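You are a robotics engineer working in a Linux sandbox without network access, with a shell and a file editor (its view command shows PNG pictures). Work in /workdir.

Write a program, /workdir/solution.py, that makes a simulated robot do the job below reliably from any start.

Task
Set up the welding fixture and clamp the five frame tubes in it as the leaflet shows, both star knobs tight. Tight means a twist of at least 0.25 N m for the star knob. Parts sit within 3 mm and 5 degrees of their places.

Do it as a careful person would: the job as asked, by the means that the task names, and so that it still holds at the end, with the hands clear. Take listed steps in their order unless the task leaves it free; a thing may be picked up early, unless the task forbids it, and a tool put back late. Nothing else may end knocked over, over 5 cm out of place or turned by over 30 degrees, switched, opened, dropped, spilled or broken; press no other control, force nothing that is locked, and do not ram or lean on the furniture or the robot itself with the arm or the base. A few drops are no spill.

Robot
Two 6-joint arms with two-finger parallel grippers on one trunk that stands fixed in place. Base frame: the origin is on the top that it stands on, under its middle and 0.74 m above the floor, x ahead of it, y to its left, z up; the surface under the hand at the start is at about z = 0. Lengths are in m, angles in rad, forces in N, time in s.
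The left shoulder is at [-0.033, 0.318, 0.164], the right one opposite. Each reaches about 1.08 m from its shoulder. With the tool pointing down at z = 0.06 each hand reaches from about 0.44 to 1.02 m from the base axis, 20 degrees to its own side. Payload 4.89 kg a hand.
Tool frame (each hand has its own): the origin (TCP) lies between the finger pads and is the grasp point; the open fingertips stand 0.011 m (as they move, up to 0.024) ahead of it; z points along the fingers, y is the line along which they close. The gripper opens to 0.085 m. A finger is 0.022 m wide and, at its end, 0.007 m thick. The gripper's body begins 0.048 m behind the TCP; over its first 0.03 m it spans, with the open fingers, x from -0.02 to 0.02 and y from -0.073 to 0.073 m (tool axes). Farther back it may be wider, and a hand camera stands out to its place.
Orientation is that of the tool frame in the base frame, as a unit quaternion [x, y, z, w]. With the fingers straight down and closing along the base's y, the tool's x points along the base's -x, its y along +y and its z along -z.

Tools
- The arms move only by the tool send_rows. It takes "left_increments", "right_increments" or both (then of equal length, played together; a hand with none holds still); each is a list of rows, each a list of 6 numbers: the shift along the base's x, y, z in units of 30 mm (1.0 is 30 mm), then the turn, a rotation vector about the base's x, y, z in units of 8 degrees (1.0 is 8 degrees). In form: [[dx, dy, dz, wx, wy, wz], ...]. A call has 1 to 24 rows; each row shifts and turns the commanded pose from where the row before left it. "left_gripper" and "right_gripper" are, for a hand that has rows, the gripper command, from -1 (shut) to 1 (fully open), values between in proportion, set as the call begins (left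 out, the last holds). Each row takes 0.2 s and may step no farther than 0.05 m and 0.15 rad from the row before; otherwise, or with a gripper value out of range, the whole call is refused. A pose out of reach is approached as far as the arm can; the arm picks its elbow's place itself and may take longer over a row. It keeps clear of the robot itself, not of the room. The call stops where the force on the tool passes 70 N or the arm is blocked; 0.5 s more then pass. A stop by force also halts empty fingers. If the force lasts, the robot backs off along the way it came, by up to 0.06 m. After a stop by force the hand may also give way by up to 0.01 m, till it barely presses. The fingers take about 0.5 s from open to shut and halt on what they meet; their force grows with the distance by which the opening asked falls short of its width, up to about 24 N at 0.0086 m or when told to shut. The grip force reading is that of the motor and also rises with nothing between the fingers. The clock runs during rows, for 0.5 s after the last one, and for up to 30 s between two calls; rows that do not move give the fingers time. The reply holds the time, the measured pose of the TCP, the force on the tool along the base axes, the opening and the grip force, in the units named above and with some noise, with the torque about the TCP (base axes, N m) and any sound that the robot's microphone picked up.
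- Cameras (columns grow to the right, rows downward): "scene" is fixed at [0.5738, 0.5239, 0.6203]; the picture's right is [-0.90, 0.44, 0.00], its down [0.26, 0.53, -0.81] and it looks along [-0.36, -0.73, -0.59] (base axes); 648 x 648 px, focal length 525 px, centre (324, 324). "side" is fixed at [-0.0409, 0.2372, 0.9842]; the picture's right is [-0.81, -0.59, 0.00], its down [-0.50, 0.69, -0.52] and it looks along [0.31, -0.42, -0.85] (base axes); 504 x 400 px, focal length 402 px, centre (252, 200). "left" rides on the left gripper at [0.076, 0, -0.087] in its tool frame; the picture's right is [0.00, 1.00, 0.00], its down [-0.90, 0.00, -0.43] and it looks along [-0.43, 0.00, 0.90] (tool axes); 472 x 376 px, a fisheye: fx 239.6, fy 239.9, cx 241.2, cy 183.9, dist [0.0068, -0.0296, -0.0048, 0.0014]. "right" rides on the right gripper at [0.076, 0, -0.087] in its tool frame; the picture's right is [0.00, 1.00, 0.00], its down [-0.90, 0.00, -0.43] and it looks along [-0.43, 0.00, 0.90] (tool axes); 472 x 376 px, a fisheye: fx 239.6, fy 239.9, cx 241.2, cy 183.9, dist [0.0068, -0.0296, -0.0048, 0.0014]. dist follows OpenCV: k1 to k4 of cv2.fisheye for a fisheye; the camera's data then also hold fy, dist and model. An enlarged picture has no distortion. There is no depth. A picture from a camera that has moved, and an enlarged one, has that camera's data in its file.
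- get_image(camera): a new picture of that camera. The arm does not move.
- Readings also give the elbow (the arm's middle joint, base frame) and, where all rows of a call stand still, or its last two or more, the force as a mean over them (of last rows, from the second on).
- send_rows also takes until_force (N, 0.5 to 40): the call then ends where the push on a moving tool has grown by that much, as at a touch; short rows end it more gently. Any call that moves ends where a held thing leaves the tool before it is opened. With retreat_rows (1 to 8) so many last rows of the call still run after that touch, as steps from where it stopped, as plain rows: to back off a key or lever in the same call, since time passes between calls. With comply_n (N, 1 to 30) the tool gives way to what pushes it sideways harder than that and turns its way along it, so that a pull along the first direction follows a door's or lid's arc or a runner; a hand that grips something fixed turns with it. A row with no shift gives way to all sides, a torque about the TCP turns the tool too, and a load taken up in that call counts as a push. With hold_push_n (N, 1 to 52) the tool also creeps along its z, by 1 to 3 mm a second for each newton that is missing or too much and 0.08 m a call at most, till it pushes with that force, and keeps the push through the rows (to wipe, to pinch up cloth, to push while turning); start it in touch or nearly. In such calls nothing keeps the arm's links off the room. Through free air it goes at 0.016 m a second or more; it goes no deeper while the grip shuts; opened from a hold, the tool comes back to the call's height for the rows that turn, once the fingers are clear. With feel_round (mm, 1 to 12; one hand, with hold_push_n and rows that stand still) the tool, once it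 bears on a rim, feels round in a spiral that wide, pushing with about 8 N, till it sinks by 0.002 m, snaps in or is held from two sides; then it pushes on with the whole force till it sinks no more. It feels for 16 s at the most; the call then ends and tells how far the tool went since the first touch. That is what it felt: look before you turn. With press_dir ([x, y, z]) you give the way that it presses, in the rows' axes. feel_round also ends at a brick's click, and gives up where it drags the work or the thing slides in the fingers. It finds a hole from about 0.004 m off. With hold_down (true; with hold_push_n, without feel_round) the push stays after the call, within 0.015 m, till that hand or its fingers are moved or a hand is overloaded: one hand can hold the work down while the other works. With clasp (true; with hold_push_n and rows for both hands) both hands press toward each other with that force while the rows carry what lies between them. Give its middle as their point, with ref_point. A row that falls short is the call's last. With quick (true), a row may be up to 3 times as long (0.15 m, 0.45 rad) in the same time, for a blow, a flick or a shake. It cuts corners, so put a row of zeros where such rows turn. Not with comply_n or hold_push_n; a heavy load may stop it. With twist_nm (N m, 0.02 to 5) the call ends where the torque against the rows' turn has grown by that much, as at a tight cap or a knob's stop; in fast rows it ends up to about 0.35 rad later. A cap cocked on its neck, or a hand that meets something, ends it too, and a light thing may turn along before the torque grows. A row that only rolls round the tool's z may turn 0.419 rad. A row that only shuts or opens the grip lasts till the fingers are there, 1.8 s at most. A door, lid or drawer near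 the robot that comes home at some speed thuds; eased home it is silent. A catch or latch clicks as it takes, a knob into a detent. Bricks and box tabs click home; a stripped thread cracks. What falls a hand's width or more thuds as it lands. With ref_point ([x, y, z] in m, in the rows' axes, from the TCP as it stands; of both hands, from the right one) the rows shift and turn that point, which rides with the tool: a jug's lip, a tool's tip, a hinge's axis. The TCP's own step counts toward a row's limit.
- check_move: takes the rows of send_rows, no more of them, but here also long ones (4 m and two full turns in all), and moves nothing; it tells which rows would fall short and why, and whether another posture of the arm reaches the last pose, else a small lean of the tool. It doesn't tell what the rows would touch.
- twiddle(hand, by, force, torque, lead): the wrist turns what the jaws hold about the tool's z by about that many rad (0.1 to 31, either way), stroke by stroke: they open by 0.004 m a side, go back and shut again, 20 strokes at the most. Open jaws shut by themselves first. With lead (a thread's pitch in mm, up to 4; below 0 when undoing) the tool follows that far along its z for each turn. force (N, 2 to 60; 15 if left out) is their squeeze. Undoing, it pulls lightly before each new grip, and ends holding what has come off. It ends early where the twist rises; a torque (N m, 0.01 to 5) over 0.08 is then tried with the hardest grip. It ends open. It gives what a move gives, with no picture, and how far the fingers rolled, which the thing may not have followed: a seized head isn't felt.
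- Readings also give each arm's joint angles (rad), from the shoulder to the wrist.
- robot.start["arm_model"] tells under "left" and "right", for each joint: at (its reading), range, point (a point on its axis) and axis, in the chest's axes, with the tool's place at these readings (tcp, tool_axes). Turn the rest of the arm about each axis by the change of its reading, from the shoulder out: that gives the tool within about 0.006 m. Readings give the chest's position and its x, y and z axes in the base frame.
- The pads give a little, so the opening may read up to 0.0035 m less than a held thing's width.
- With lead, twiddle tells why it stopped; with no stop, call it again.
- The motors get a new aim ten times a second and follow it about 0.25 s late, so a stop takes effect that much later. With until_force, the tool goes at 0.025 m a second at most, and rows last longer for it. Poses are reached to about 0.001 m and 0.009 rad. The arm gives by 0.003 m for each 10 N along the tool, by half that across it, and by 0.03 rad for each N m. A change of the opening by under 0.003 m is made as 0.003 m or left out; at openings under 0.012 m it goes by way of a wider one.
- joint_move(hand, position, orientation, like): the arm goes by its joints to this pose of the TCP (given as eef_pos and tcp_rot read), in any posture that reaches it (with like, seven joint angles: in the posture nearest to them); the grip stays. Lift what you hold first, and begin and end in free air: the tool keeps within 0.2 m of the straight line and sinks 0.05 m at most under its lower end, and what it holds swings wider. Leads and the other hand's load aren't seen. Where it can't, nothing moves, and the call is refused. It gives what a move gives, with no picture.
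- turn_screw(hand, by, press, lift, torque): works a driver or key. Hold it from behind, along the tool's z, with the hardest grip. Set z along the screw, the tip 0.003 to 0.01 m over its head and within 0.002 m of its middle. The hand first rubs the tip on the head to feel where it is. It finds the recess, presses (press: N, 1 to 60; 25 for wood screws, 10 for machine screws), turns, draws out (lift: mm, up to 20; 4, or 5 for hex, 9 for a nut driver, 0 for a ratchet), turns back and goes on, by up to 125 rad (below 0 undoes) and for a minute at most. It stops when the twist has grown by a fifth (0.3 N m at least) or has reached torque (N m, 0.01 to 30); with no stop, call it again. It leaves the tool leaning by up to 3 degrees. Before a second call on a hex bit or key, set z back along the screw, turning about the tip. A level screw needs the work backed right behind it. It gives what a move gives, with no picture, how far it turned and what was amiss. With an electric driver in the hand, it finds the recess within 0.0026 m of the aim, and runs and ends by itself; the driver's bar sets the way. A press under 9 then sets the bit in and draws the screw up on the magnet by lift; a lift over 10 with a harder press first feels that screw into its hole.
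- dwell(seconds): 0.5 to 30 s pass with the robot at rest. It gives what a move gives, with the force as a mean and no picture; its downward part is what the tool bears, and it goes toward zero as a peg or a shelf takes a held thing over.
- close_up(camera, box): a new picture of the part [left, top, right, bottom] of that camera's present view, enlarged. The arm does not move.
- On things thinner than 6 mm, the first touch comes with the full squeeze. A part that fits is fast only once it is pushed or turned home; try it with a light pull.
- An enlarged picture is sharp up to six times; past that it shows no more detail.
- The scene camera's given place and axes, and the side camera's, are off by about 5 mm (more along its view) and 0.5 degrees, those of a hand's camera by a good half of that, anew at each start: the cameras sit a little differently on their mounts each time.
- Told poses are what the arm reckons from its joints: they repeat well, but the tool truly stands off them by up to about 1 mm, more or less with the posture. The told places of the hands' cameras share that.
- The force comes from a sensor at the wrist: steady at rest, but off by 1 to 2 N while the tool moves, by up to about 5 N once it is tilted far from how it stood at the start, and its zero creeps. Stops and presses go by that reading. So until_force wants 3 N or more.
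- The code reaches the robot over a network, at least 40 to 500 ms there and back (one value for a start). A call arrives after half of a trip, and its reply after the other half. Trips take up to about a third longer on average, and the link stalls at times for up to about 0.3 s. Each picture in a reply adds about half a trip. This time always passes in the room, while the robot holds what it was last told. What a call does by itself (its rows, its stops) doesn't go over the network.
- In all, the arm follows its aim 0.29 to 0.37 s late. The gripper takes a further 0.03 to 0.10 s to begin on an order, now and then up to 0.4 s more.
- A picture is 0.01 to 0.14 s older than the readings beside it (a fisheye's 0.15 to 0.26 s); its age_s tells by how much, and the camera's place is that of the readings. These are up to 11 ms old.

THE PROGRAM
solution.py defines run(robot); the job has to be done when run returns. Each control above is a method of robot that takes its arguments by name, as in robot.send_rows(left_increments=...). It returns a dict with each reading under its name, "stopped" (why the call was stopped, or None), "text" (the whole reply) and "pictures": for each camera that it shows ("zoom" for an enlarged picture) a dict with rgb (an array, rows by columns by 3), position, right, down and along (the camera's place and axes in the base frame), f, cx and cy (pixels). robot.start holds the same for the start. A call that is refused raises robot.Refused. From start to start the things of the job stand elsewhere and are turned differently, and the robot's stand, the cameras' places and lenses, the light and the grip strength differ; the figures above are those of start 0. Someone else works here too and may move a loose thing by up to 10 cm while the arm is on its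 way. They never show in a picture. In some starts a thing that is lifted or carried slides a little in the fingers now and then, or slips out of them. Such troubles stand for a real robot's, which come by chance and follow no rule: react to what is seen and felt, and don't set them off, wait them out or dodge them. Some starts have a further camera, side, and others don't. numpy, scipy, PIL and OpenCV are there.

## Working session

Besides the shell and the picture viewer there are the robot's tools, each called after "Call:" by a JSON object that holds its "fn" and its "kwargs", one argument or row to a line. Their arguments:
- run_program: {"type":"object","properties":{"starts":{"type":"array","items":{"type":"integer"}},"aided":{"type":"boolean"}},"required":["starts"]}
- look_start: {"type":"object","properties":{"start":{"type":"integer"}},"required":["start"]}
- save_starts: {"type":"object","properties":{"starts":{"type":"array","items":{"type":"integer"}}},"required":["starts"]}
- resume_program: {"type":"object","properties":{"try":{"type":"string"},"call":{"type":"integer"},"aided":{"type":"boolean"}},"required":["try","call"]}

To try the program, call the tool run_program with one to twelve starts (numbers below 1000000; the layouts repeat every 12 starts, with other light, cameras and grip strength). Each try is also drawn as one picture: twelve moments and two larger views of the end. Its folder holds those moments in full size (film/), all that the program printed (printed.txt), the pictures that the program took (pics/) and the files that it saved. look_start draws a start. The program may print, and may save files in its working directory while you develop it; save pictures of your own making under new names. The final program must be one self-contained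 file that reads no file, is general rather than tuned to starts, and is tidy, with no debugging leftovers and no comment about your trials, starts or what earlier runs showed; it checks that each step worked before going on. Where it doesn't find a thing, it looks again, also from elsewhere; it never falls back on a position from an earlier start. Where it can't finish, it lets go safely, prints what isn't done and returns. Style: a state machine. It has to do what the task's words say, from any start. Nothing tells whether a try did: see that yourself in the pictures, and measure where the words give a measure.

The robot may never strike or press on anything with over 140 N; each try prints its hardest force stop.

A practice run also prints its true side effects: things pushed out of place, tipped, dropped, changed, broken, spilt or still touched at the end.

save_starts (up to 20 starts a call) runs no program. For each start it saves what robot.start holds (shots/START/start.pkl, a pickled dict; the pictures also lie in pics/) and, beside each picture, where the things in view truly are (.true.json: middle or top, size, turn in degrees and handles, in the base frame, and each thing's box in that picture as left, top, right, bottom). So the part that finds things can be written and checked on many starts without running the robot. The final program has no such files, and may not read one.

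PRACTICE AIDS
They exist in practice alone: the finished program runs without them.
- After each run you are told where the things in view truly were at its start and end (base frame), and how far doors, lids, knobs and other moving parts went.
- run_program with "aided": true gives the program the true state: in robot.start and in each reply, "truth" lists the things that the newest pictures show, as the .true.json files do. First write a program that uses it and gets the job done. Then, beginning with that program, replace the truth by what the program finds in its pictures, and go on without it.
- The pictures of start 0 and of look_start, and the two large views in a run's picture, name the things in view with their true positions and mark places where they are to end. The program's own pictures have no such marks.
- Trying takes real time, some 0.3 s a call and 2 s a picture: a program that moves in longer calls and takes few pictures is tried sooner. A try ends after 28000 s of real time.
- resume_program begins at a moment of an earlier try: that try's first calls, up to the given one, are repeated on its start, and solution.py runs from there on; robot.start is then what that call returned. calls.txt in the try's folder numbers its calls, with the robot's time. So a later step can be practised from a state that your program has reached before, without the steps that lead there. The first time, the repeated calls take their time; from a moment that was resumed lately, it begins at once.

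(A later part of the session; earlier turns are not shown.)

```bash
cd /workdir && cat src/10_head.py src/20_things.py
```

```text
"""Set up the welding fixture as its leaflet shows and tighten both star knobs.

The hand cameras find the plate and the parts, a small planner picks grips and
collision-free paths, and every part is seated by touch and checked by sight.
The job itself is the state machine `Job` at the end of this file.
"""
import heapq
import itertools
from dataclasses import dataclass, field
from functools import cached_property

import cv2
import numpy as np
from scipy import ndimage, optimize, special
from scipy.spatial.transform import Rotation

X, Y, Z = np.eye(3)
HANDS = ("right", "left")


class Trouble(Exception):
    """A step did not work; the state machine decides what follows."""


# ------------------------------------------------------------------ frames


def frame(position=(0, 0, 0), rotation=None):
    """A 4 x 4 pose."""
    pose = np.eye(4)
    pose[:3, 3] = position
    if rotation is not None:
        pose[:3, :3] = rotation
    return pose


def turn(vector, position=(0, 0, 0)):
    """The pose at a position that is turned by a rotation vector."""
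    return frame(position, Rotation.from_rotvec(vector).as_matrix())


def turn_about(point, vector):
    """The motion that turns by a rotation vector about a point."""
    return turn(vector, point) @ frame(-np.asarray(point))


def shifted(pose, offset):
    """A pose, or a stack of poses, moved in the base frame."""
    result = np.array(pose)
    result[..., :3, 3] += offset
    return result


def inverse(pose):
    return frame(-pose[:3, 3] @ pose[:3, :3], pose[:3, :3].T)


def apply(pose, points):
    return np.asarray(points) @ pose[:3, :3].T + pose[:3, 3]


def unit(vector):
    return vector / np.maximum(np.linalg.norm(vector, axis=-1, keepdims=True), 1e-12)


def length(vector):
    return np.linalg.norm(vector, axis=-1)


def angle(a, b):
    return np.arccos(np.clip(np.sum(unit(a) * unit(b), axis=-1), -1, 1))


def nearest_axis(direction):
    k = np.argmax(np.abs(direction))
    return np.eye(3)[k] * np.sign(direction[k])


def difference(start, end):
    """The shift and the rotation vector, in base axes, from one pose to another."""
    rotation = Rotation.from_matrix(end[:3, :3] @ start[:3, :3].T)
    return end[:3, 3] - start[:3, 3], rotation.as_rotvec()


def between(start, end, share):
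    shift, vector = difference(start, end)
    return shifted(turn_about(start[:3, 3], share * vector) @ start, share * shift)


def swing(a, b):
    """The shortest rotation vector that takes direction a to direction b."""
    return unit(np.cross(a, b)) * angle(a, b)


# ------------------------------------------------------------------ solids


@dataclass
class Prism:
    """A box along its own z with rounded side edges; a cylinder if fully rounded."""

    pose: np.ndarray
    half: tuple
    radius: float = 0.0
    bevel: tuple = (0.0, 0.0)

    def moved(self, pose):
        return Prism(pose @ self.pose, self.half, self.radius, self.bevel)

    def ring(self, z, inset=0.0):
        a, b = self.half[0] - self.radius, self.half[1] - self.radius
        steps = 1 if self.radius == 0 else 3 if a > 0 else 7
        points = []
        for k, (sx, sy) in enumerate(((1, 1), (-1, 1), (-1, -1), (1, -1))):
            for t in (k + np.linspace(0, 1, steps)) * np.pi / 2:
                r = self.radius - inset
                points.append((sx * a + r * np.cos(t), sy * b + r * np.sin(t), z))
        return apply(self.pose, points)

    def corners(self):
        h, (low, high) = self.half[2], self.bevel
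        rings = [self.ring(-h, low), self.ring(h, high)]
        rings += [self.ring(z) for z, cut in ((low - h, low), (h - high, high)) if cut]
        return np.vstack(rings)


def box(xs, ys, zs):
    low, high = np.array([xs, ys, zs]).T
    return Prism(frame((low + high) / 2), tuple((high - low) / 2))


def cylinder(x, y, radius, zs, bevel=(0.0, 0.0)):
    return Prism(frame((x, y, np.mean(zs))), (radius, radius, np.ptp(zs) / 2), radius, bevel)


def rod(a, b, radius):
    """The cylinder that encloses a capsule."""
    a, b = np.asarray(a, float), np.asarray(b, float)
    pose = turn(swing(Z, b - a), (a + b) / 2)
    return Prism(pose, (radius, radius, length(b - a) / 2 + radius), radius)


class Solids:
    """A set of prisms, for distances and lines of sight."""

    def __init__(self, prisms):
        self.prisms = list(prisms)
        poses = np.array([p.pose for p in self.prisms]).reshape(-1, 4, 4)
        self.axes, self.middle = poses[:, :3, :3], poses[:, :3, 3]
        self.half = np.array([p.half for p in self.prisms]).reshape(-1, 3)
        self.radius = np.array([p.radius for p in self.prisms])

    def distance(self, points, within=0.1):
        """Signed distance of each point from the nearest solid, up to a limit."""
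        flat = np.reshape(points, (-1, 3))
        nearest = np.full(len(flat), within)
        extent = np.einsum("kij,kj->ki", np.abs(self.axes), self.half) + within
        low, high = self.middle - extent, self.middle + extent
        for k in np.flatnonzero(np.all((low < flat.max(0, initial=-9)) & (high > flat.min(0, initial=9)), axis=1)):
            near = np.flatnonzero(np.all((flat > low[k]) & (flat < high[k]), axis=1))
            d = np.abs((flat[near] - self.middle[k]) @ self.axes[k]) - self.half[k]
            a, b, along = d[:, 0] + self.radius[k], d[:, 1] + self.radius[k], d[:, 2]
            across = _corner_distance(a, b) - self.radius[k]
            nearest[near] = np.minimum(nearest[near], _corner_distance(across, along))
        return nearest.reshape(np.shape(points)[:-1])

    def first_hit(self, origin, directions):
        """How far each ray goes before it meets a solid."""
        nearest = np.full(len(directions), np.inf)
        for axes, middle, half, radius in zip(self.axes, self.middle, self.half, self.radius):
            start, way = (origin - middle) @ axes, directions @ axes + 1e-12
            a, b = (-half - start) / way, (half - start) / way
            enter, leave = np.minimum(a, b).max(1), np.maximum(a, b).min(1)
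            if radius == half[0]:
                speed = np.sum(way[:, :2] ** 2, axis=1)
                closest = -way[:, :2] @ start[:2] / speed
                chord = np.sqrt(np.maximum(closest ** 2 + (radius ** 2 - start[:2] @ start[:2]) / speed, 0))
                enter, leave = np.maximum(enter, closest - chord), np.minimum(leave, closest + chord)
            nearest = np.where((enter < leave) & (enter > 0), np.minimum(nearest, enter), nearest)
        return nearest


def _corner_distance(a, b):
    return np.hypot(np.maximum(a, 0), np.maximum(b, 0)) + np.minimum(np.maximum(a, b), 0)


def first_ball_hit(origin, directions, balls):
    """How far each ray goes before it meets one of the balls (x, y, z, radius)."""
    offset = balls[:, :3] - origin
    along = directions @ offset.T
    inside = balls[:, 3] ** 2 - (np.sum(offset ** 2, axis=1) - along ** 2)
    depth = along - np.sqrt(np.maximum(inside, 0))
    return np.where((inside > 0) & (depth > 0), depth, np.inf).min(1)


# ------------------------------------------------------------------ the parts


@dataclass(eq=False)
class Kind:
    """A kind of part, in its own frame."""

    name: str
    count: int
    colour: str
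    body: list                  # the prisms that show the colour
    grips: list                 # (point, closing axis, width, cost)
    depths: tuple               # how far the fingertips may pass a grip point, best first
    rests: list                 # turns in which it can lie; the first is the usual one
    alike: list                 # turns that leave it as it was
    pegs: list = field(default_factory=list)
    bore: float = 0.0
    round: bool = False         # its turn about its own z does not matter

    def __post_init__(self):
        self.hulls = [p.corners() for p in self.body]
        self.corners = np.vstack(self.hulls + [p.corners() for p in self.pegs])
        shown = np.vstack(self.hulls)
        self.middle = (shown.min(0) + shown.max(0)) / 2
        self.size = length(self.corners - self.middle).max()
        self.skin = self._skin()

    def _skin(self):
        """Points spread over the surface, as balls for the collision check."""
        points = []
        for prism in self.body + self.pegs:
            axes = [np.linspace(-h, h, 2 + int(h / 0.011)) for h in prism.half]
            grid = np.array(list(itertools.product(*axes)))
            if prism.radius == prism.half[0]:
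                grid[:, :2] = unit(grid[:, :2]) * prism.radius
            points.append(apply(prism.pose, grid))
        points = np.vstack(points)
        return np.c_[points, np.zeros(len(points))]

    def coloured(self, up):
        """The corners of the convex pieces that show the colour. Steel shows it only on top."""
        if self.colour != "steel":
            return self.hulls
        heights = self.hulls[0] @ nearest_axis(up)
        return [self.hulls[0][heights > heights.max() - 0.001]]

    def resting(self, rest, yaw, x, y, floor):
        """Its pose with the middle over (x, y), lying on a floor of that height."""
        pose = turn(yaw * Z) @ rest
        middle = apply(pose, self.middle)
        lowest = apply(pose, self.corners)[:, 2].min()
        return shifted(pose, (x - middle[0], y - middle[1], floor - lowest))


def _spins(count):
    return [turn(Z * 2 * np.pi * k / count) for k in range(count)]


def _spokes(count):
    return [np.array([np.cos(t), np.sin(t), 0]) for t in np.arange(count) * np.pi / count]


def _tube(name, count, size, stations):
    grips = [((0, 0, s), axis, 0.025, 25 * abs(s)) for s in stations for axis in (X, Y)]
    alike = [flip @ spin for flip in (np.eye(4), FLIP) for spin in _spins(4)]
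    return Kind(name, count, "steel", [Prism(np.eye(4), (0.0125, 0.0125, size / 2), 0.003)],
                grips, (0.007, 0.004, 0.0), [turn(X * np.pi / 2)], alike)


FLIP = turn(X * np.pi)
ON_SIDE = turn(X * np.pi / 2)

BLOCK = Kind(
    "corner block", 4, "red",
    [box((-0.012, 0.062), (-0.012, 0.012), (0, 0.022)),
     box((-0.012, 0.012), (-0.012, 0.062), (0, 0.022))],
    [(s * along + 0.011 * Z, across, 0.024, 40 * (s - 0.028))
     for along, across in ((X, Y), (Y, X)) for s in (0.028, 0.034, 0.042, 0.050)],
    (0.007, 0.004, 0.0),
    [turn(np.radians(17) * unit(Y - X) * -1), np.eye(4), FLIP, ON_SIDE],
    [np.eye(4)],
    pegs=[cylinder(x, y, 0.0078, (-0.014, 0), (0.002, 0)) for x, y in ((0.05, 0), (0, 0.05))])
LONG_TUBE = _tube("long tube", 2, 0.325, (0,))
SHORT_TUBE = _tube("short tube", 3, 0.124, (0, -0.015, 0.015, -0.031, 0.031))
PIN = Kind(
    "stop pin", 4, "brass",
    [cylinder(0, 0, 0.012, (0, 0.038), (0, 0.002)), cylinder(0, 0, 0.0078, (-0.014, 0), (0.002, 0))],
    [(z * Z, axis, 0.024, cost) for z, cost in ((0.022, 0), (0.030, 0.3)) for axis in _spokes(12)],
    (0.008, 0.004), [np.eye(4), ON_SIDE, FLIP], _spins(24), round=True)
BAR = Kind(
    "clamp bar", 2, "blue", [box((-0.09, 0.09), (-0.014, 0.014), (-0.005, 0.005))],
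    [(s * X, Y, 0.028, 25 * abs(s)) for s in (0, -0.015, 0.015, -0.03, 0.03)],
    (0.0033, 0.002), [np.eye(4), ON_SIDE],
    [flip @ spin for flip in (np.eye(4), FLIP) for spin in _spins(2)], bore=0.006)
WASHER = Kind(
    "thick washer", 2, "steel", [cylinder(0, 0, 0.014, (-0.004, 0.004))],
    [((0, 0, 0), axis, 0.028, 0) for axis in _spokes(12)],
    (0.0024, 0.0015), [np.eye(4)],
    [flip @ spin for flip in (np.eye(4), FLIP) for spin in _spins(24)], bore=0.0065, round=True)
KNOB = Kind(
    "star knob", 2, "black",
    [cylinder(0, 0, 0.021, (0.014, 0.030))]
    + [Prism(spin @ frame((0, 0, 0.022)), (0.025, 0.0085, 0.008), 0.0085) for spin in _spins(6)[:3]],
    [((0, 0, 0.022), axis, 0.044, 0) for axis in _spokes(6)[1::2]],
    (0.007, 0.004), [np.eye(4), FLIP], _spins(24),
    pegs=[cylinder(0, 0, 0.011, (0, 0.014))])
KINDS = (BLOCK, LONG_TUBE, SHORT_TUBE, PIN, BAR, WASHER, KNOB)


@dataclass(eq=False)
class Part:
    kind: Kind
    pose: np.ndarray
    score: float = 0.0
    place: object = None        # where it has been built in
    failures: int = 0

    @property
    def middle(self):
        return apply(self.pose, self.kind.middle)

    def prisms(self):
        return [p.moved(self.pose) for p in self.kind.body + self.kind.pegs]


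# ------------------------------------------------------------------ the fixture
# The plate's frame lies in the middle of its top, x across it toward the leaflet.

PLATE_TOP = 0.040
HOLE_RADIUS = 0.008
STUDS = (-0.075, 0.075)
STUD_TOP = 0.052
THREAD_PITCH = 0.0015
HOLES = np.array([(0.05 * i, 0.05 * j + 0.025, 0) for i in range(-2, 3) for j in range(-4, 4)
                  if i or j not in (-2, 1)])
BETWEEN_HOLES = np.array([(0.05 * i + 0.025, 0.05 * j, 0) for i in range(-2, 2) for j in range(-3, 4)])
PLATE = ((-0.125, 0.125), (-0.2, 0.2))
BENCH = ((-0.455, 0.340), (-0.600, 0.660))
RACK = ((-0.135, 0.125), (0.228, 0.442))
RACK_TOP = 0.018


@dataclass(eq=False)
class Place:
    """Where a part belongs, in the plate's frame."""

    step: int
    kind: Kind
    pose: np.ndarray
    label: str
    part: Part = None


def leaflet_places():
    """The places in the order of the leaflet's steps."""
    along_x, along_y = turn(Y * np.pi / 2), turn(X * np.pi / 2)
    corners = ((1, -1, 1), (1, 1, 2), (-1, -1, 0), (-1, 1, 3))
    steps = [
        (2, BLOCK, [turn(Z * quarter * np.pi / 2, (0.1 * i, 0.175 * j, 0)) for i, j, quarter in corners]),
        (3, LONG_TUBE, [shifted(along_y, (x, 0, 0.0125)) for x in (0.075, -0.075)]),
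        (4, SHORT_TUBE, [shifted(along_x, (0, y, 0.0125)) for y in (-0.15, 0.15)]),
        (5, PIN, [frame((0, y, 0)) for y in (-0.125, -0.025, 0.025, 0.125)]),
        (6, SHORT_TUBE, [shifted(along_x, (0, 0, 0.0125))]),
        (7, BAR, [frame((0, y, 0.030)) for y in STUDS]),
        (8, WASHER, [frame((0, y, 0.039)) for y in STUDS]),
        (9, KNOB, [frame((0, y, 0.043)) for y in STUDS]),
    ]
    return [Place(step, kind, pose, f"step {step}, {kind.name} {n} of {len(poses)}")
            for step, kind, poses in steps for n, pose in enumerate(poses, 1)]


def over(area, plate, xy):
    """Which of the spots (x, y) lie over an area of the plate's frame."""
    local = (np.asarray(xy)[..., :2] - plate[:2, 3]) @ plate[:2, :2]
    low, high = np.transpose(area)
    return np.all((local > low) & (local < high), axis=-1)


def ground(plate, xy):
    """The height of the bench, the rack or the plate at spots (x, y)."""
    return plate[2, 3] - PLATE_TOP + PLATE_TOP * over(PLATE, plate, xy) + RACK_TOP * over(RACK, plate, xy)


def _board(ys, foot, top):
    """A leaflet that leans from its foot (x, z) to its top (x, z), with the stand behind it."""
    (x0, z0), (x1, z1) = foot, top
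    lean = turn(Y * np.arctan2(x1 - x0, z1 - z0), (x0, 0, z0))
    return box((0, 0.02), ys, (0, np.hypot(x1 - x0, z1 - z0))).moved(lean)


def fixture(plate):
    """The plate with its lugs and studs, and the parts rack."""
    low = -PLATE_TOP
    prisms = [box(*PLATE, (low, 0)),
              box((-0.02, 0.02), (-0.22, 0.22), (low, low + 0.008)),
              box(*RACK, (low, low + RACK_TOP))]
    prisms += [cylinder(0, y, 0.005, (0, STUD_TOP)) for y in STUDS]
    return [p.moved(plate) for p in prisms]


def surroundings(plate):
    """What stands round the fixture and has to be left alone."""
    low = -PLATE_TOP
    prisms = [box((0.138, 0.35), (-0.227, 0.227), (low, low + 0.052)),      # plinth
              _board((-0.21, 0.21), (0.146, 0.012), (0.32, 0.31)),          # leaflet
              box((0.2, 0.33), (-0.21, 0.21), (0, 0.14)),
              box((0.342, 0.6), (-2, 2), (low, 2)),                         # walls
              box((-1, 0.6), (1.33, 2), (low, 2)),
              box((-0.172, 0.008), (0.523, 0.675), (low, low + 0.035)),     # tray
              box((-0.17, 0.02), (0.68, 1.1), (low, low + 0.14)),           # next jobs
              _board((0.595, 1.0), (0.12, low), (0.29, 0.26)),
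              box((0.18, 0.3), (0.595, 1.0), (low, 0.08)),
              box((-0.16, 0.05), (-1.3, -0.755), (low, low + 0.08)),
              _board((-1.3, -0.74), (0.08, low), (0.27, 0.25))]
    return [p.moved(plate) for p in prisms]


def mast():
    """The camera mast in the middle of the robot's stand."""
    return [cylinder(0, 0, 0.047, (0, 0.075)), box((-0.09, 0.05), (-0.05, 0.05), (0.06, 0.12)),
            rod((0, 0, 0.12), (-0.15, 0, 0.9), 0.025)]


UNSEEN_BENCH = [box((0.32, 1), (-2, 2), (0, 0.24)), box((0.7, 1), (-2, 2), (0, 2)), box((-1, 1), (0.72, 2), (0, 2))]
```

```bash
cd /workdir && cat src/30_arm.py src/60_workplace.py
```

```text
# ------------------------------------------------------------------ arm model

FULL_OPENING = 0.085


def fingertip(opening):
    """How far the fingertips stand ahead of the TCP."""
    return np.sqrt(0.057 ** 2 - (opening / 2 - 0.0065) ** 2) - 0.033


def finger_balls(opening):
    """The fingers as balls (x, y, z, radius) in the tool frame."""
    y, tip = opening / 2, fingertip(opening)
    knuckle = np.array([0, y + 0.024, tip - 0.051, 0.012])
    root = np.array([0, 0.061, -0.062 - 0.3 * opening, 0.012])
    balls = [(x, y + 0.0036, tip - back, 0.0036)
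             for x in (-0.0074, 0, 0.0074) for back in (0.0036, 0.011, 0.018, 0.026, 0.034)]
    balls += [(x, y + out, tip, 0) for x in (-0.011, 0.011) for out in (0, 0.007)]
    balls += [(0, y + 0.0066, tip - back, 0.0063) for back in (0.014, 0.023, 0.032)]
    balls += [(x, y + 0.009, tip - 0.046, 0.009) for x in (-0.007, 0.007)]
    balls += [(x, y / 2 + 0.01, -0.052, 0.009) for x in (-0.011, 0.011)]
    balls += list(np.linspace(knuckle, root, 3))
    balls = np.array(balls)
    return np.vstack([balls, balls * (1, -1, 1, 1)])


PALM_BALLS = np.array(
    [(0, y, -0.068, 0.021) for y in (-0.014, 0.014)] + [(0, y, -0.088, 0.031) for y in (-0.013, 0.013)]
    + [(0, 0, -0.115, 0.04), (0.055, 0, -0.112, 0.013)]
    + [(-0.04, y, z, 0.018) for y in (-0.007, 0.007) for z in (-0.093, -0.108)])
CAMERA_BALL = np.array([(0.081, 0, -0.099, 0.022)])


def hand_balls(*openings):
    return np.vstack([finger_balls(w) for w in openings] + [PALM_BALLS, CAMERA_BALL])


class Arm:
    """Kinematics of one arm, elbow up. The left one is the right one's mirror image."""

    UPPER, FORE, OFFSET, WRIST, TOOL = 0.425, 0.392, 0.134, 0.100, 0.242
    LINK_RADII = np.array([0.066, 0.062, 0.056, 0.06, 0.043, 0.045, 0.045, 0.043])
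    LINK_BALLS = (0, 3, 7, 3, 8, 4, 3, 4)
    LEVERS = np.array([0.9, 0.9, 0.65, 0.4, 0.35, 0.18])
    JOINTS = [0, 1, 3, 4, 5, 6]

    def __init__(self, model, chest):
        self.mirror = np.array([1, np.sign(model["axis"][0][2]), 1])
        self.shoulder = np.add(model["point"][0], chest)
        self.limits = np.array(model["range"])[self.JOINTS] + (0.08, -0.08)
        self.limits[2, 0] = 0.3
        self.limits[4] = 0.35, np.pi - 0.35

    def forward(self, q):
        """Tool poses and link axes (pairs of end points) for rows of joint angles."""
        q = np.atleast_2d(q).T[..., None]
        out, side = np.cos(q[0]) * X + np.sin(q[0]) * Y, np.cos(q[0]) * Y - np.sin(q[0]) * X
        bend = q[1] + q[2]
        pitch = bend - q[3]
        elbow = self.UPPER * (np.sin(q[1]) * out + np.cos(q[1]) * Z)
        wrist = elbow + self.FORE * (np.sin(bend) * out + np.cos(bend) * Z)
        ahead = np.cos(pitch) * out - np.sin(pitch) * Z
        z = np.cos(q[4]) * side - np.sin(q[4]) * (np.sin(pitch) * out + np.cos(pitch) * Z)
        x = -np.cos(q[5]) * ahead - np.sin(q[5]) * np.cross(z, ahead)
        bow = wrist + self.OFFSET * side
        hub = bow + self.WRIST * ahead
        links = np.array([
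            (0 * out - 0.13 * Z, 0 * out + 0.02 * Z), (0 * out, 0.155 * side),
            (0.138 * side, elbow + 0.138 * side), (elbow + 0.155 * side, elbow + 0.02 * side),
            (elbow + 0.007 * side, wrist + 0.007 * side), (wrist - 0.015 * side, bow),
            (bow - 0.015 * ahead, hub), (hub - 0.02 * z, hub + 0.1 * z)])
        x, z = x * self.mirror, z * self.mirror
        poses = np.tile(np.eye(4), (len(x), 1, 1))
        poses[:, :3] = np.stack([x, np.cross(z, x), z, hub * self.mirror + self.TOOL * z + self.shoulder], 2)
        return poses, links.transpose(2, 0, 1, 3) * self.mirror + self.shoulder

    def solve(self, poses):
        """Joint angles for tool poses, and whether the arm can take them."""
        poses = np.reshape(poses, (-1, 4, 4))
        x, z = poses[:, :3, 0] * self.mirror, poses[:, :3, 2] * self.mirror
        hub = (poses[:, :3, 3] - self.shoulder) * self.mirror - self.TOOL * z
        reach = length(hub[:, :2])
        q0 = np.arctan2(hub[:, 1], hub[:, 0]) - np.arcsin(self.OFFSET / np.maximum(reach, self.OFFSET))
        out = np.c_[np.cos(q0), np.sin(q0), 0 * q0]
        q4 = angle(z, np.cross(Z, out))
        pitch = np.arctan2(-np.sum(z * out, 1), -z[:, 2])
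        ahead = np.cos(pitch)[:, None] * out - np.sin(pitch)[:, None] * Z
        bow = hub - self.WRIST * ahead
        r, h = np.sum(bow * out, 1), bow[:, 2]
        cosine = (r * r + h * h - self.UPPER ** 2 - self.FORE ** 2) / (2 * self.UPPER * self.FORE)
        q2 = np.arccos(np.clip(cosine, -1, 1))
        q1 = np.arctan2(r, h) - np.arctan2(self.FORE * np.sin(q2), self.UPPER + self.FORE * np.cos(q2))
        q5 = np.arctan2(-np.sum(x * np.cross(z, ahead), 1), -np.sum(x * ahead, 1))
        q = np.c_[q0, q1, q2, q1 + q2 - pitch, q4, q5]
        allowed = np.all((q > self.limits[:, 0]) & (q < self.limits[:, 1]), axis=1)
        return q, allowed & (reach > self.OFFSET + 0.04)

    def balls(self, q, carried):
        """The arm and the balls that ride with the tool: middles, radii, and the link axes."""
        poses, links = self.forward(q)
        middles = [np.linspace(links[:, k, 0], links[:, k, 1], n, axis=1)
                   for k, n in enumerate(self.LINK_BALLS)]
        middles.append(np.einsum("bij,nj->bni", poses[:, :3, :3], carried[:, :3]) + poses[:, None, :3, 3])
        radii = np.r_[np.repeat(self.LINK_RADII, self.LINK_BALLS), carried[:, 3]]
        return np.concatenate(middles, axis=1), radii, links

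    def clearance(self, q, carried, solids):
        """For each posture, the least gap of the tool's balls and of the links.

        The links' gap counts toward the solids, the bench and the robot itself.
        """
        middles, radii, links = self.balls(q, carried)
        gaps = np.minimum(solids.distance(middles), middles[..., 2]) - radii
        first = np.cumsum((0,) + self.LINK_BALLS)
        tool = first[-1]
        link_gap = gaps[:, :tool].min(1)
        for link, beyond in ((0, 5), (1, 5), (2, 6), (4, 7)):
            a, b = links[:, None, link, 0], links[:, None, link, 1]
            offset = middles[:, first[beyond]:] - a
            share = np.clip(np.sum(offset * (b - a), -1) / np.sum((b - a) ** 2, -1), 0, 1)
            own = length(offset - share[..., None] * (b - a)) - radii[first[beyond]:]
            link_gap = np.minimum(link_gap, own.min(1) - self.LINK_RADII[link])
        return gaps[:, tool:], link_gap

    def prisms(self, q):
        """The whole arm as solids, from its foot to its hand."""
        poses, links = self.forward(q)
        hand = Prism(poses[0] @ frame((0.02, 0, -0.06)), (0.085, 0.075, 0.085))
        return [rod(a, b, r + 0.008) for (a, b), r in zip(links[0], self.LINK_RADII)] + [hand]


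def tool_down(position, yaw=0.0):
    return turn(Z * yaw, position) @ turn(Y * np.pi)


# ------------------------------------------------------------------ paths

TRAVEL_FLOOR = 0.065            # nothing travels lower than this
TRAVEL_GAP = 0.012
LINK_GAP = 0.015


class Space:
    """The room as one arm finds it, with what its tool carries."""

    def __init__(self, arm, solids, carried):
        self.arm, self.solids, self.carried = arm, solids, carried

    def slack(self, q):
        """By how much postures keep the gaps that travelling needs."""
        tool, links = self.arm.clearance(q, self.carried, self.solids)
        poses, _ = self.arm.forward(q)
        heights = poses[:, 2, :3] @ self.carried[:, :3].T + poses[:, 2, 3:] - self.carried[:, 3]
        return np.min([tool.min(1) - TRAVEL_GAP, links - LINK_GAP, heights.min(1) - TRAVEL_FLOOR], axis=0)

    def open_way(self, a, b, allowance):
        steps = 2 + int(np.abs(b - a) @ self.arm.LEVERS / 0.025)
        line = np.linspace(a, b, steps)
        return all(self.slack(q).min() >= allowance for q in (line[::5], line))

    def path(self, start, goal, rng):
        """Postures that lead from start to goal in straight lines of the joints."""
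        allowance = min(0, self.slack(np.array([start, goal])).min()) - 0.001
        if self.open_way(start, goal, allowance):
            return [goal]
        ends, _ = self.arm.forward([start, goal])
        raised = [shifted(pose, Z * up) for pose in ends for up in (0.04, 0.1, 0.18, 0.3)]
        for count in (0, 60, 250):
            q, allowed = self.arm.solve(raised)
            nodes = np.vstack([q[allowed], self._scatter(start, goal, count, rng)])
            nodes = np.vstack([start, goal, nodes[self.slack(nodes) > 0]] if len(nodes) else [start, goal])
            way = self._search(nodes, allowance)
            if way:
                return way
        raise Trouble("no free path")

    def _scatter(self, start, goal, count, rng):
        """Random postures with the tool down, between the two and round them."""
        if count == 0:
            return np.zeros((0, 6))
        spots = rng.uniform((0.25, -0.1, 0.12), (0.75, 0.1, 0.55), (count, 3))
        q, allowed = self.arm.solve([tool_down(s + self.arm.shoulder * (1, 1, 0)) for s in spots])
        for joint in (0, 5):
            low, high = sorted((start[joint], goal[joint]))
            q[:, joint] = np.clip(rng.uniform(low - 0.5, high + 0.5, count), *self.arm.limits[joint])
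        return q[allowed]

    def _search(self, nodes, allowance):
        """The shortest way from node 0 to node 1; edges are checked as they come up."""
        cost = np.abs(nodes[:, None] - nodes[None]) @ self.arm.LEVERS + 0.15
        queue, before, checks = [(0.0, 0.0, 0, 0)], {}, 0
        while queue and checks < 400:
            _, spent, node, parent = heapq.heappop(queue)
            if node in before:
                continue
            checks += 1
            if node and not self.open_way(nodes[parent], nodes[node], allowance):
                continue
            before[node] = parent
            if node == 1:
                way = []
                while node:
                    way.insert(0, nodes[node])
                    node = before[node]
                return way
            for other in range(1, len(nodes)):
                if other not in before:
                    total = spent + cost[node, other]
                    heapq.heappush(queue, (total + (other != 1) * 1.5 * cost[other, 1], total, other, node))
        return None


# ------------------------------------------------------------------ moving a hand


class Hand:
    """One arm of the real robot: its readings and its moves."""

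    def __init__(self, robot, name, readings):
        self.robot, self.name, self.readings = robot, name, readings
        self.arm = Arm(robot.start["arm_model"][name], robot.start["chest position"])
        self.parking = None             # the posture in which it waits
        self.aim = self.pose            # the pose that was last commanded
        self.opening = FULL_OPENING     # the opening that was last asked for
        self.camera = Camera(name, robot.start["pictures"][name], self.pose)
        self.plate = None               # the plate's pose as this arm reckons it
        self.held = None                # a Part whose pose is in the tool frame

    def read(self, key):
        return np.array(self.readings[f"{self.name}_{key}"], float)

    @property
    def pose(self):
        return frame(self.read("eef_pos"), Rotation.from_quat(self.read("tcp_rot")).as_matrix())

    @property
    def joints(self):
        return self.read("joint angles")[Arm.JOINTS]

    @property
    def width(self):
        return float(self.read("width"))

    def carried(self):
        balls = hand_balls(self.width)
        if self.held:
            skin = self.held.kind.skin
            balls = np.vstack([balls, np.c_[apply(self.held.pose, skin[:, :3]), skin[:, 3]]])
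        return balls

    def note(self, reply):
        self.readings.update(reply)
        return reply

    def follow(self, poses, **options):
        """Send the poses as rows. Returns why the call was stopped, or None."""
        poses = list(poses)
        while poses:
            rows = []
            for pose in poses[:24]:
                shift, vector = difference(self.aim, pose)
                rows.append([float(v) for v in (*shift / 0.03, *np.degrees(vector) / 8)])
                self.aim = pose
            poses = poses[24:]
            reply = self.note(self.robot.send_rows(**{f"{self.name}_increments": rows}, **options))
            if reply["stopped"] or "hold_push_n" in options or "comply_n" in options:
                self.aim = self.pose
            if reply["stopped"]:
                return reply["stopped"]
        return None

    def line(self, target, step=0.02, settle=0, **options):
        """Go straight to a pose."""
        shift, vector = difference(self.aim, target)
        count = int(max(length(shift) / step, length(vector) / min(0.12, 6 * step))) + 1
        poses = [between(self.aim, target, k / count) for k in range(1, count + 1)]
        return self.follow(poses + [target] * settle, **options)

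    def glide(self, q, target=None):
        """Go along a straight line of the joints, easing in and out."""
        line, _ = self.arm.forward(np.linspace(self.joints, q, 41))
        steps = [difference(a, b) for a, b in zip(line, line[1:])]
        pace = max(max(length(s) / 0.044, length(v) / 0.13) for s, v in steps) * 40
        count = int(max(pace, np.abs(q - self.joints).max() / 0.2)) + 1
        shares = np.r_[0.4, np.ones(count - 1), 0.4, 0.2].cumsum()
        shares /= shares[-1]
        poses, _ = self.arm.forward(self.joints + shares[:, None] * (q - self.joints))
        target = poses[-1] if target is None else target
        before, after = inverse(line[0]) @ self.aim, inverse(poses[-1]) @ target
        stopped = self.follow([p @ between(before, after, s) for p, s in zip(poses, shares)] + [target])
        shift, vector = difference(self.pose, target)
        if stopped or length(shift) > 0.006 or length(vector) > 0.04:
            self.aim = self.pose
            raise Trouble(f"the {self.name} arm did not get where it was sent ({stopped or 'it fell short'})")
        self.aim = between(self.aim, self.pose, 0.4)

    def grip(self, opening):
        self.opening = min(opening, FULL_OPENING)
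        command = {f"{self.name}_gripper": 2 * self.opening / FULL_OPENING - 1}
        self.follow([self.aim] * 3, **command)

    def force(self, seconds=0.5):
        """The mean force on the tool at rest."""
        self.note(self.robot.dwell(seconds=seconds))
        return self.read("mean force")


# ------------------------------------------------------------------ the workplace

DOWN = -Z


def leaning(azimuth, lean):
    """A line of sight that leans off the vertical."""
    return np.array([np.sin(lean) * np.cos(azimuth), np.sin(lean) * np.sin(azimuth), -np.cos(lean)])


class Workplace:
    """The two hands and what is known of the bench; moves and looks that avoid collisions."""

    def __init__(self, robot):
        self.robot, self.readings = robot, dict(robot.start)
        self.hands = [Hand(robot, name, self.readings) for name in HANDS]
        self.rng = np.random.default_rng(1)
        self.plate = None
        self.parts = []                 # all that are known, but for a held one
        self.choose_parking()

    def choose_parking(self):
        """Each arm waits turned as far to its own side as the room allows."""
        postures = np.array([(turned, -0.1, 1.55, 1.45, np.pi / 2, turned / 2) for turned in np.linspace(-1.4, 0, 15)])
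        for hand in self.hands:
            slack = Space(hand.arm, Solids(self.furniture()), hand_balls(FULL_OPENING)).slack(postures)
            hand.parking = postures[np.argmax(np.minimum(slack, 0))]

    def other(self, hand):
        return self.hands[hand is self.hands[0]]

    def furniture(self):
        if self.plate is None:
            return mast() + UNSEEN_BENCH
        return mast() + fixture(self.plate) + surroundings(self.plate)

    def things(self, but=None):
        return self.furniture() + [p for part in self.parts if part is not but for p in part.prisms()]

    def obstacles(self, hand, but=None):
        """What a hand has to keep clear of, with the other arm parked."""
        other = self.other(hand)
        return Solids(self.things(but) + other.arm.prisms(other.parking))

    def space(self, hand):
        other = self.other(hand)
        return Space(hand.arm, Solids(self.things() + other.arm.prisms(other.joints)), hand.carried())

    def travel(self, hand, pose):
        """Bring a hand to a pose through free air."""
        q, allowed = hand.arm.solve(pose)
        if not allowed[0]:
            raise Trouble(f"a pose is out of the {hand.name} arm's reach")
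        *way, last = self.space(hand).path(hand.joints, q[0], self.rng)
        for posture in way:
            hand.glide(posture)
        hand.glide(last, pose)

    def park(self, hand):
        if np.abs(hand.joints - hand.parking).max() > 0.1:
            self.travel(hand, hand.arm.forward(hand.parking)[0][0])

    def call_on(self, hand):
        """Make room for a hand."""
        self.park(self.other(hand))

    def snap(self, hand, points):
        """A picture of the points from where the hand is."""
        hand.follow([hand.aim])
        reply = self.robot.close_up(camera=hand.name, box=hand.camera.box(hand.pose, points))
        other = self.other(hand)
        arms = hand.arm.prisms(hand.joints)[:-2] + other.arm.prisms(other.joints)
        return View(reply["pictures"]["zoom"], hand.camera, hand.pose, finger_balls(hand.width), arms)

    def viewpoint(self, hand, points, distance, sight=DOWN, yaw=None):
        """The cost and tool pose of the best look at the points, as near to the wish as can be."""
        sights = [sight, DOWN] + [leaning(a, lean) for lean in (0.3, 0.6, 0.9) for a in np.arange(8) * np.pi / 4]
        middle, poses, costs = points.mean(0), [], []
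        for way, farther, k in itertools.product(sights, (1, 1.35), range(8)):
            heading = k * np.pi / 4 + (yaw or 0)
            pose = turn(swing(DOWN, way)) @ tool_down((0, 0, 0), heading) @ turn(Y * 0.15)
            eye = middle - way * distance * farther
            poses.append(shifted(pose, eye - apply(pose, hand.camera.mount[:3, 3])))
            costs.append(3 * angle(way, sight) + 2 * (farther - 1) + (yaw is not None) * min(k, 8 - k))
        q, allowed = hand.arm.solve(poses)
        solids = self.obstacles(hand)
        allowed[allowed] = Space(hand.arm, solids, hand_balls(FULL_OPENING)).slack(q[allowed]) > 0
        costs = np.array(costs) + 0.4 * np.abs(q - hand.joints) @ Arm.LEVERS
        best = np.inf, None
        for k in sorted(np.flatnonzero(allowed), key=costs.__getitem__):
            if costs[k] >= best[0]:
                break
            eye = apply(poses[k], hand.camera.mount[:3, 3])
            blockers = Solids(solids.prisms + hand.arm.prisms(q[k])[:-2])
            hidden = blockers.first_hit(eye, unit(points - eye)) < length(points - eye) - 0.003
            if costs[k] + 6 * hidden.mean() < best[0]:
                best = costs[k] + 6 * hidden.mean(), poses[k]
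        return best

    def look(self, points, distance, hand=None, margin=0.0, **wish):
        """Move a hand, or the better placed one, to look at the points. None if it cannot."""
        options = [(*self.viewpoint(h, points, distance, **wish), h) for h in ([hand] if hand else self.hands)]
        _, pose, hand = min(options, key=lambda option: option[0])
        if pose is None:
            return None
        self.call_on(hand)
        self.travel(hand, pose)
        return self.snap(hand, np.vstack([points + margin * way for way in (X, Y, -X, -Y)]))
```

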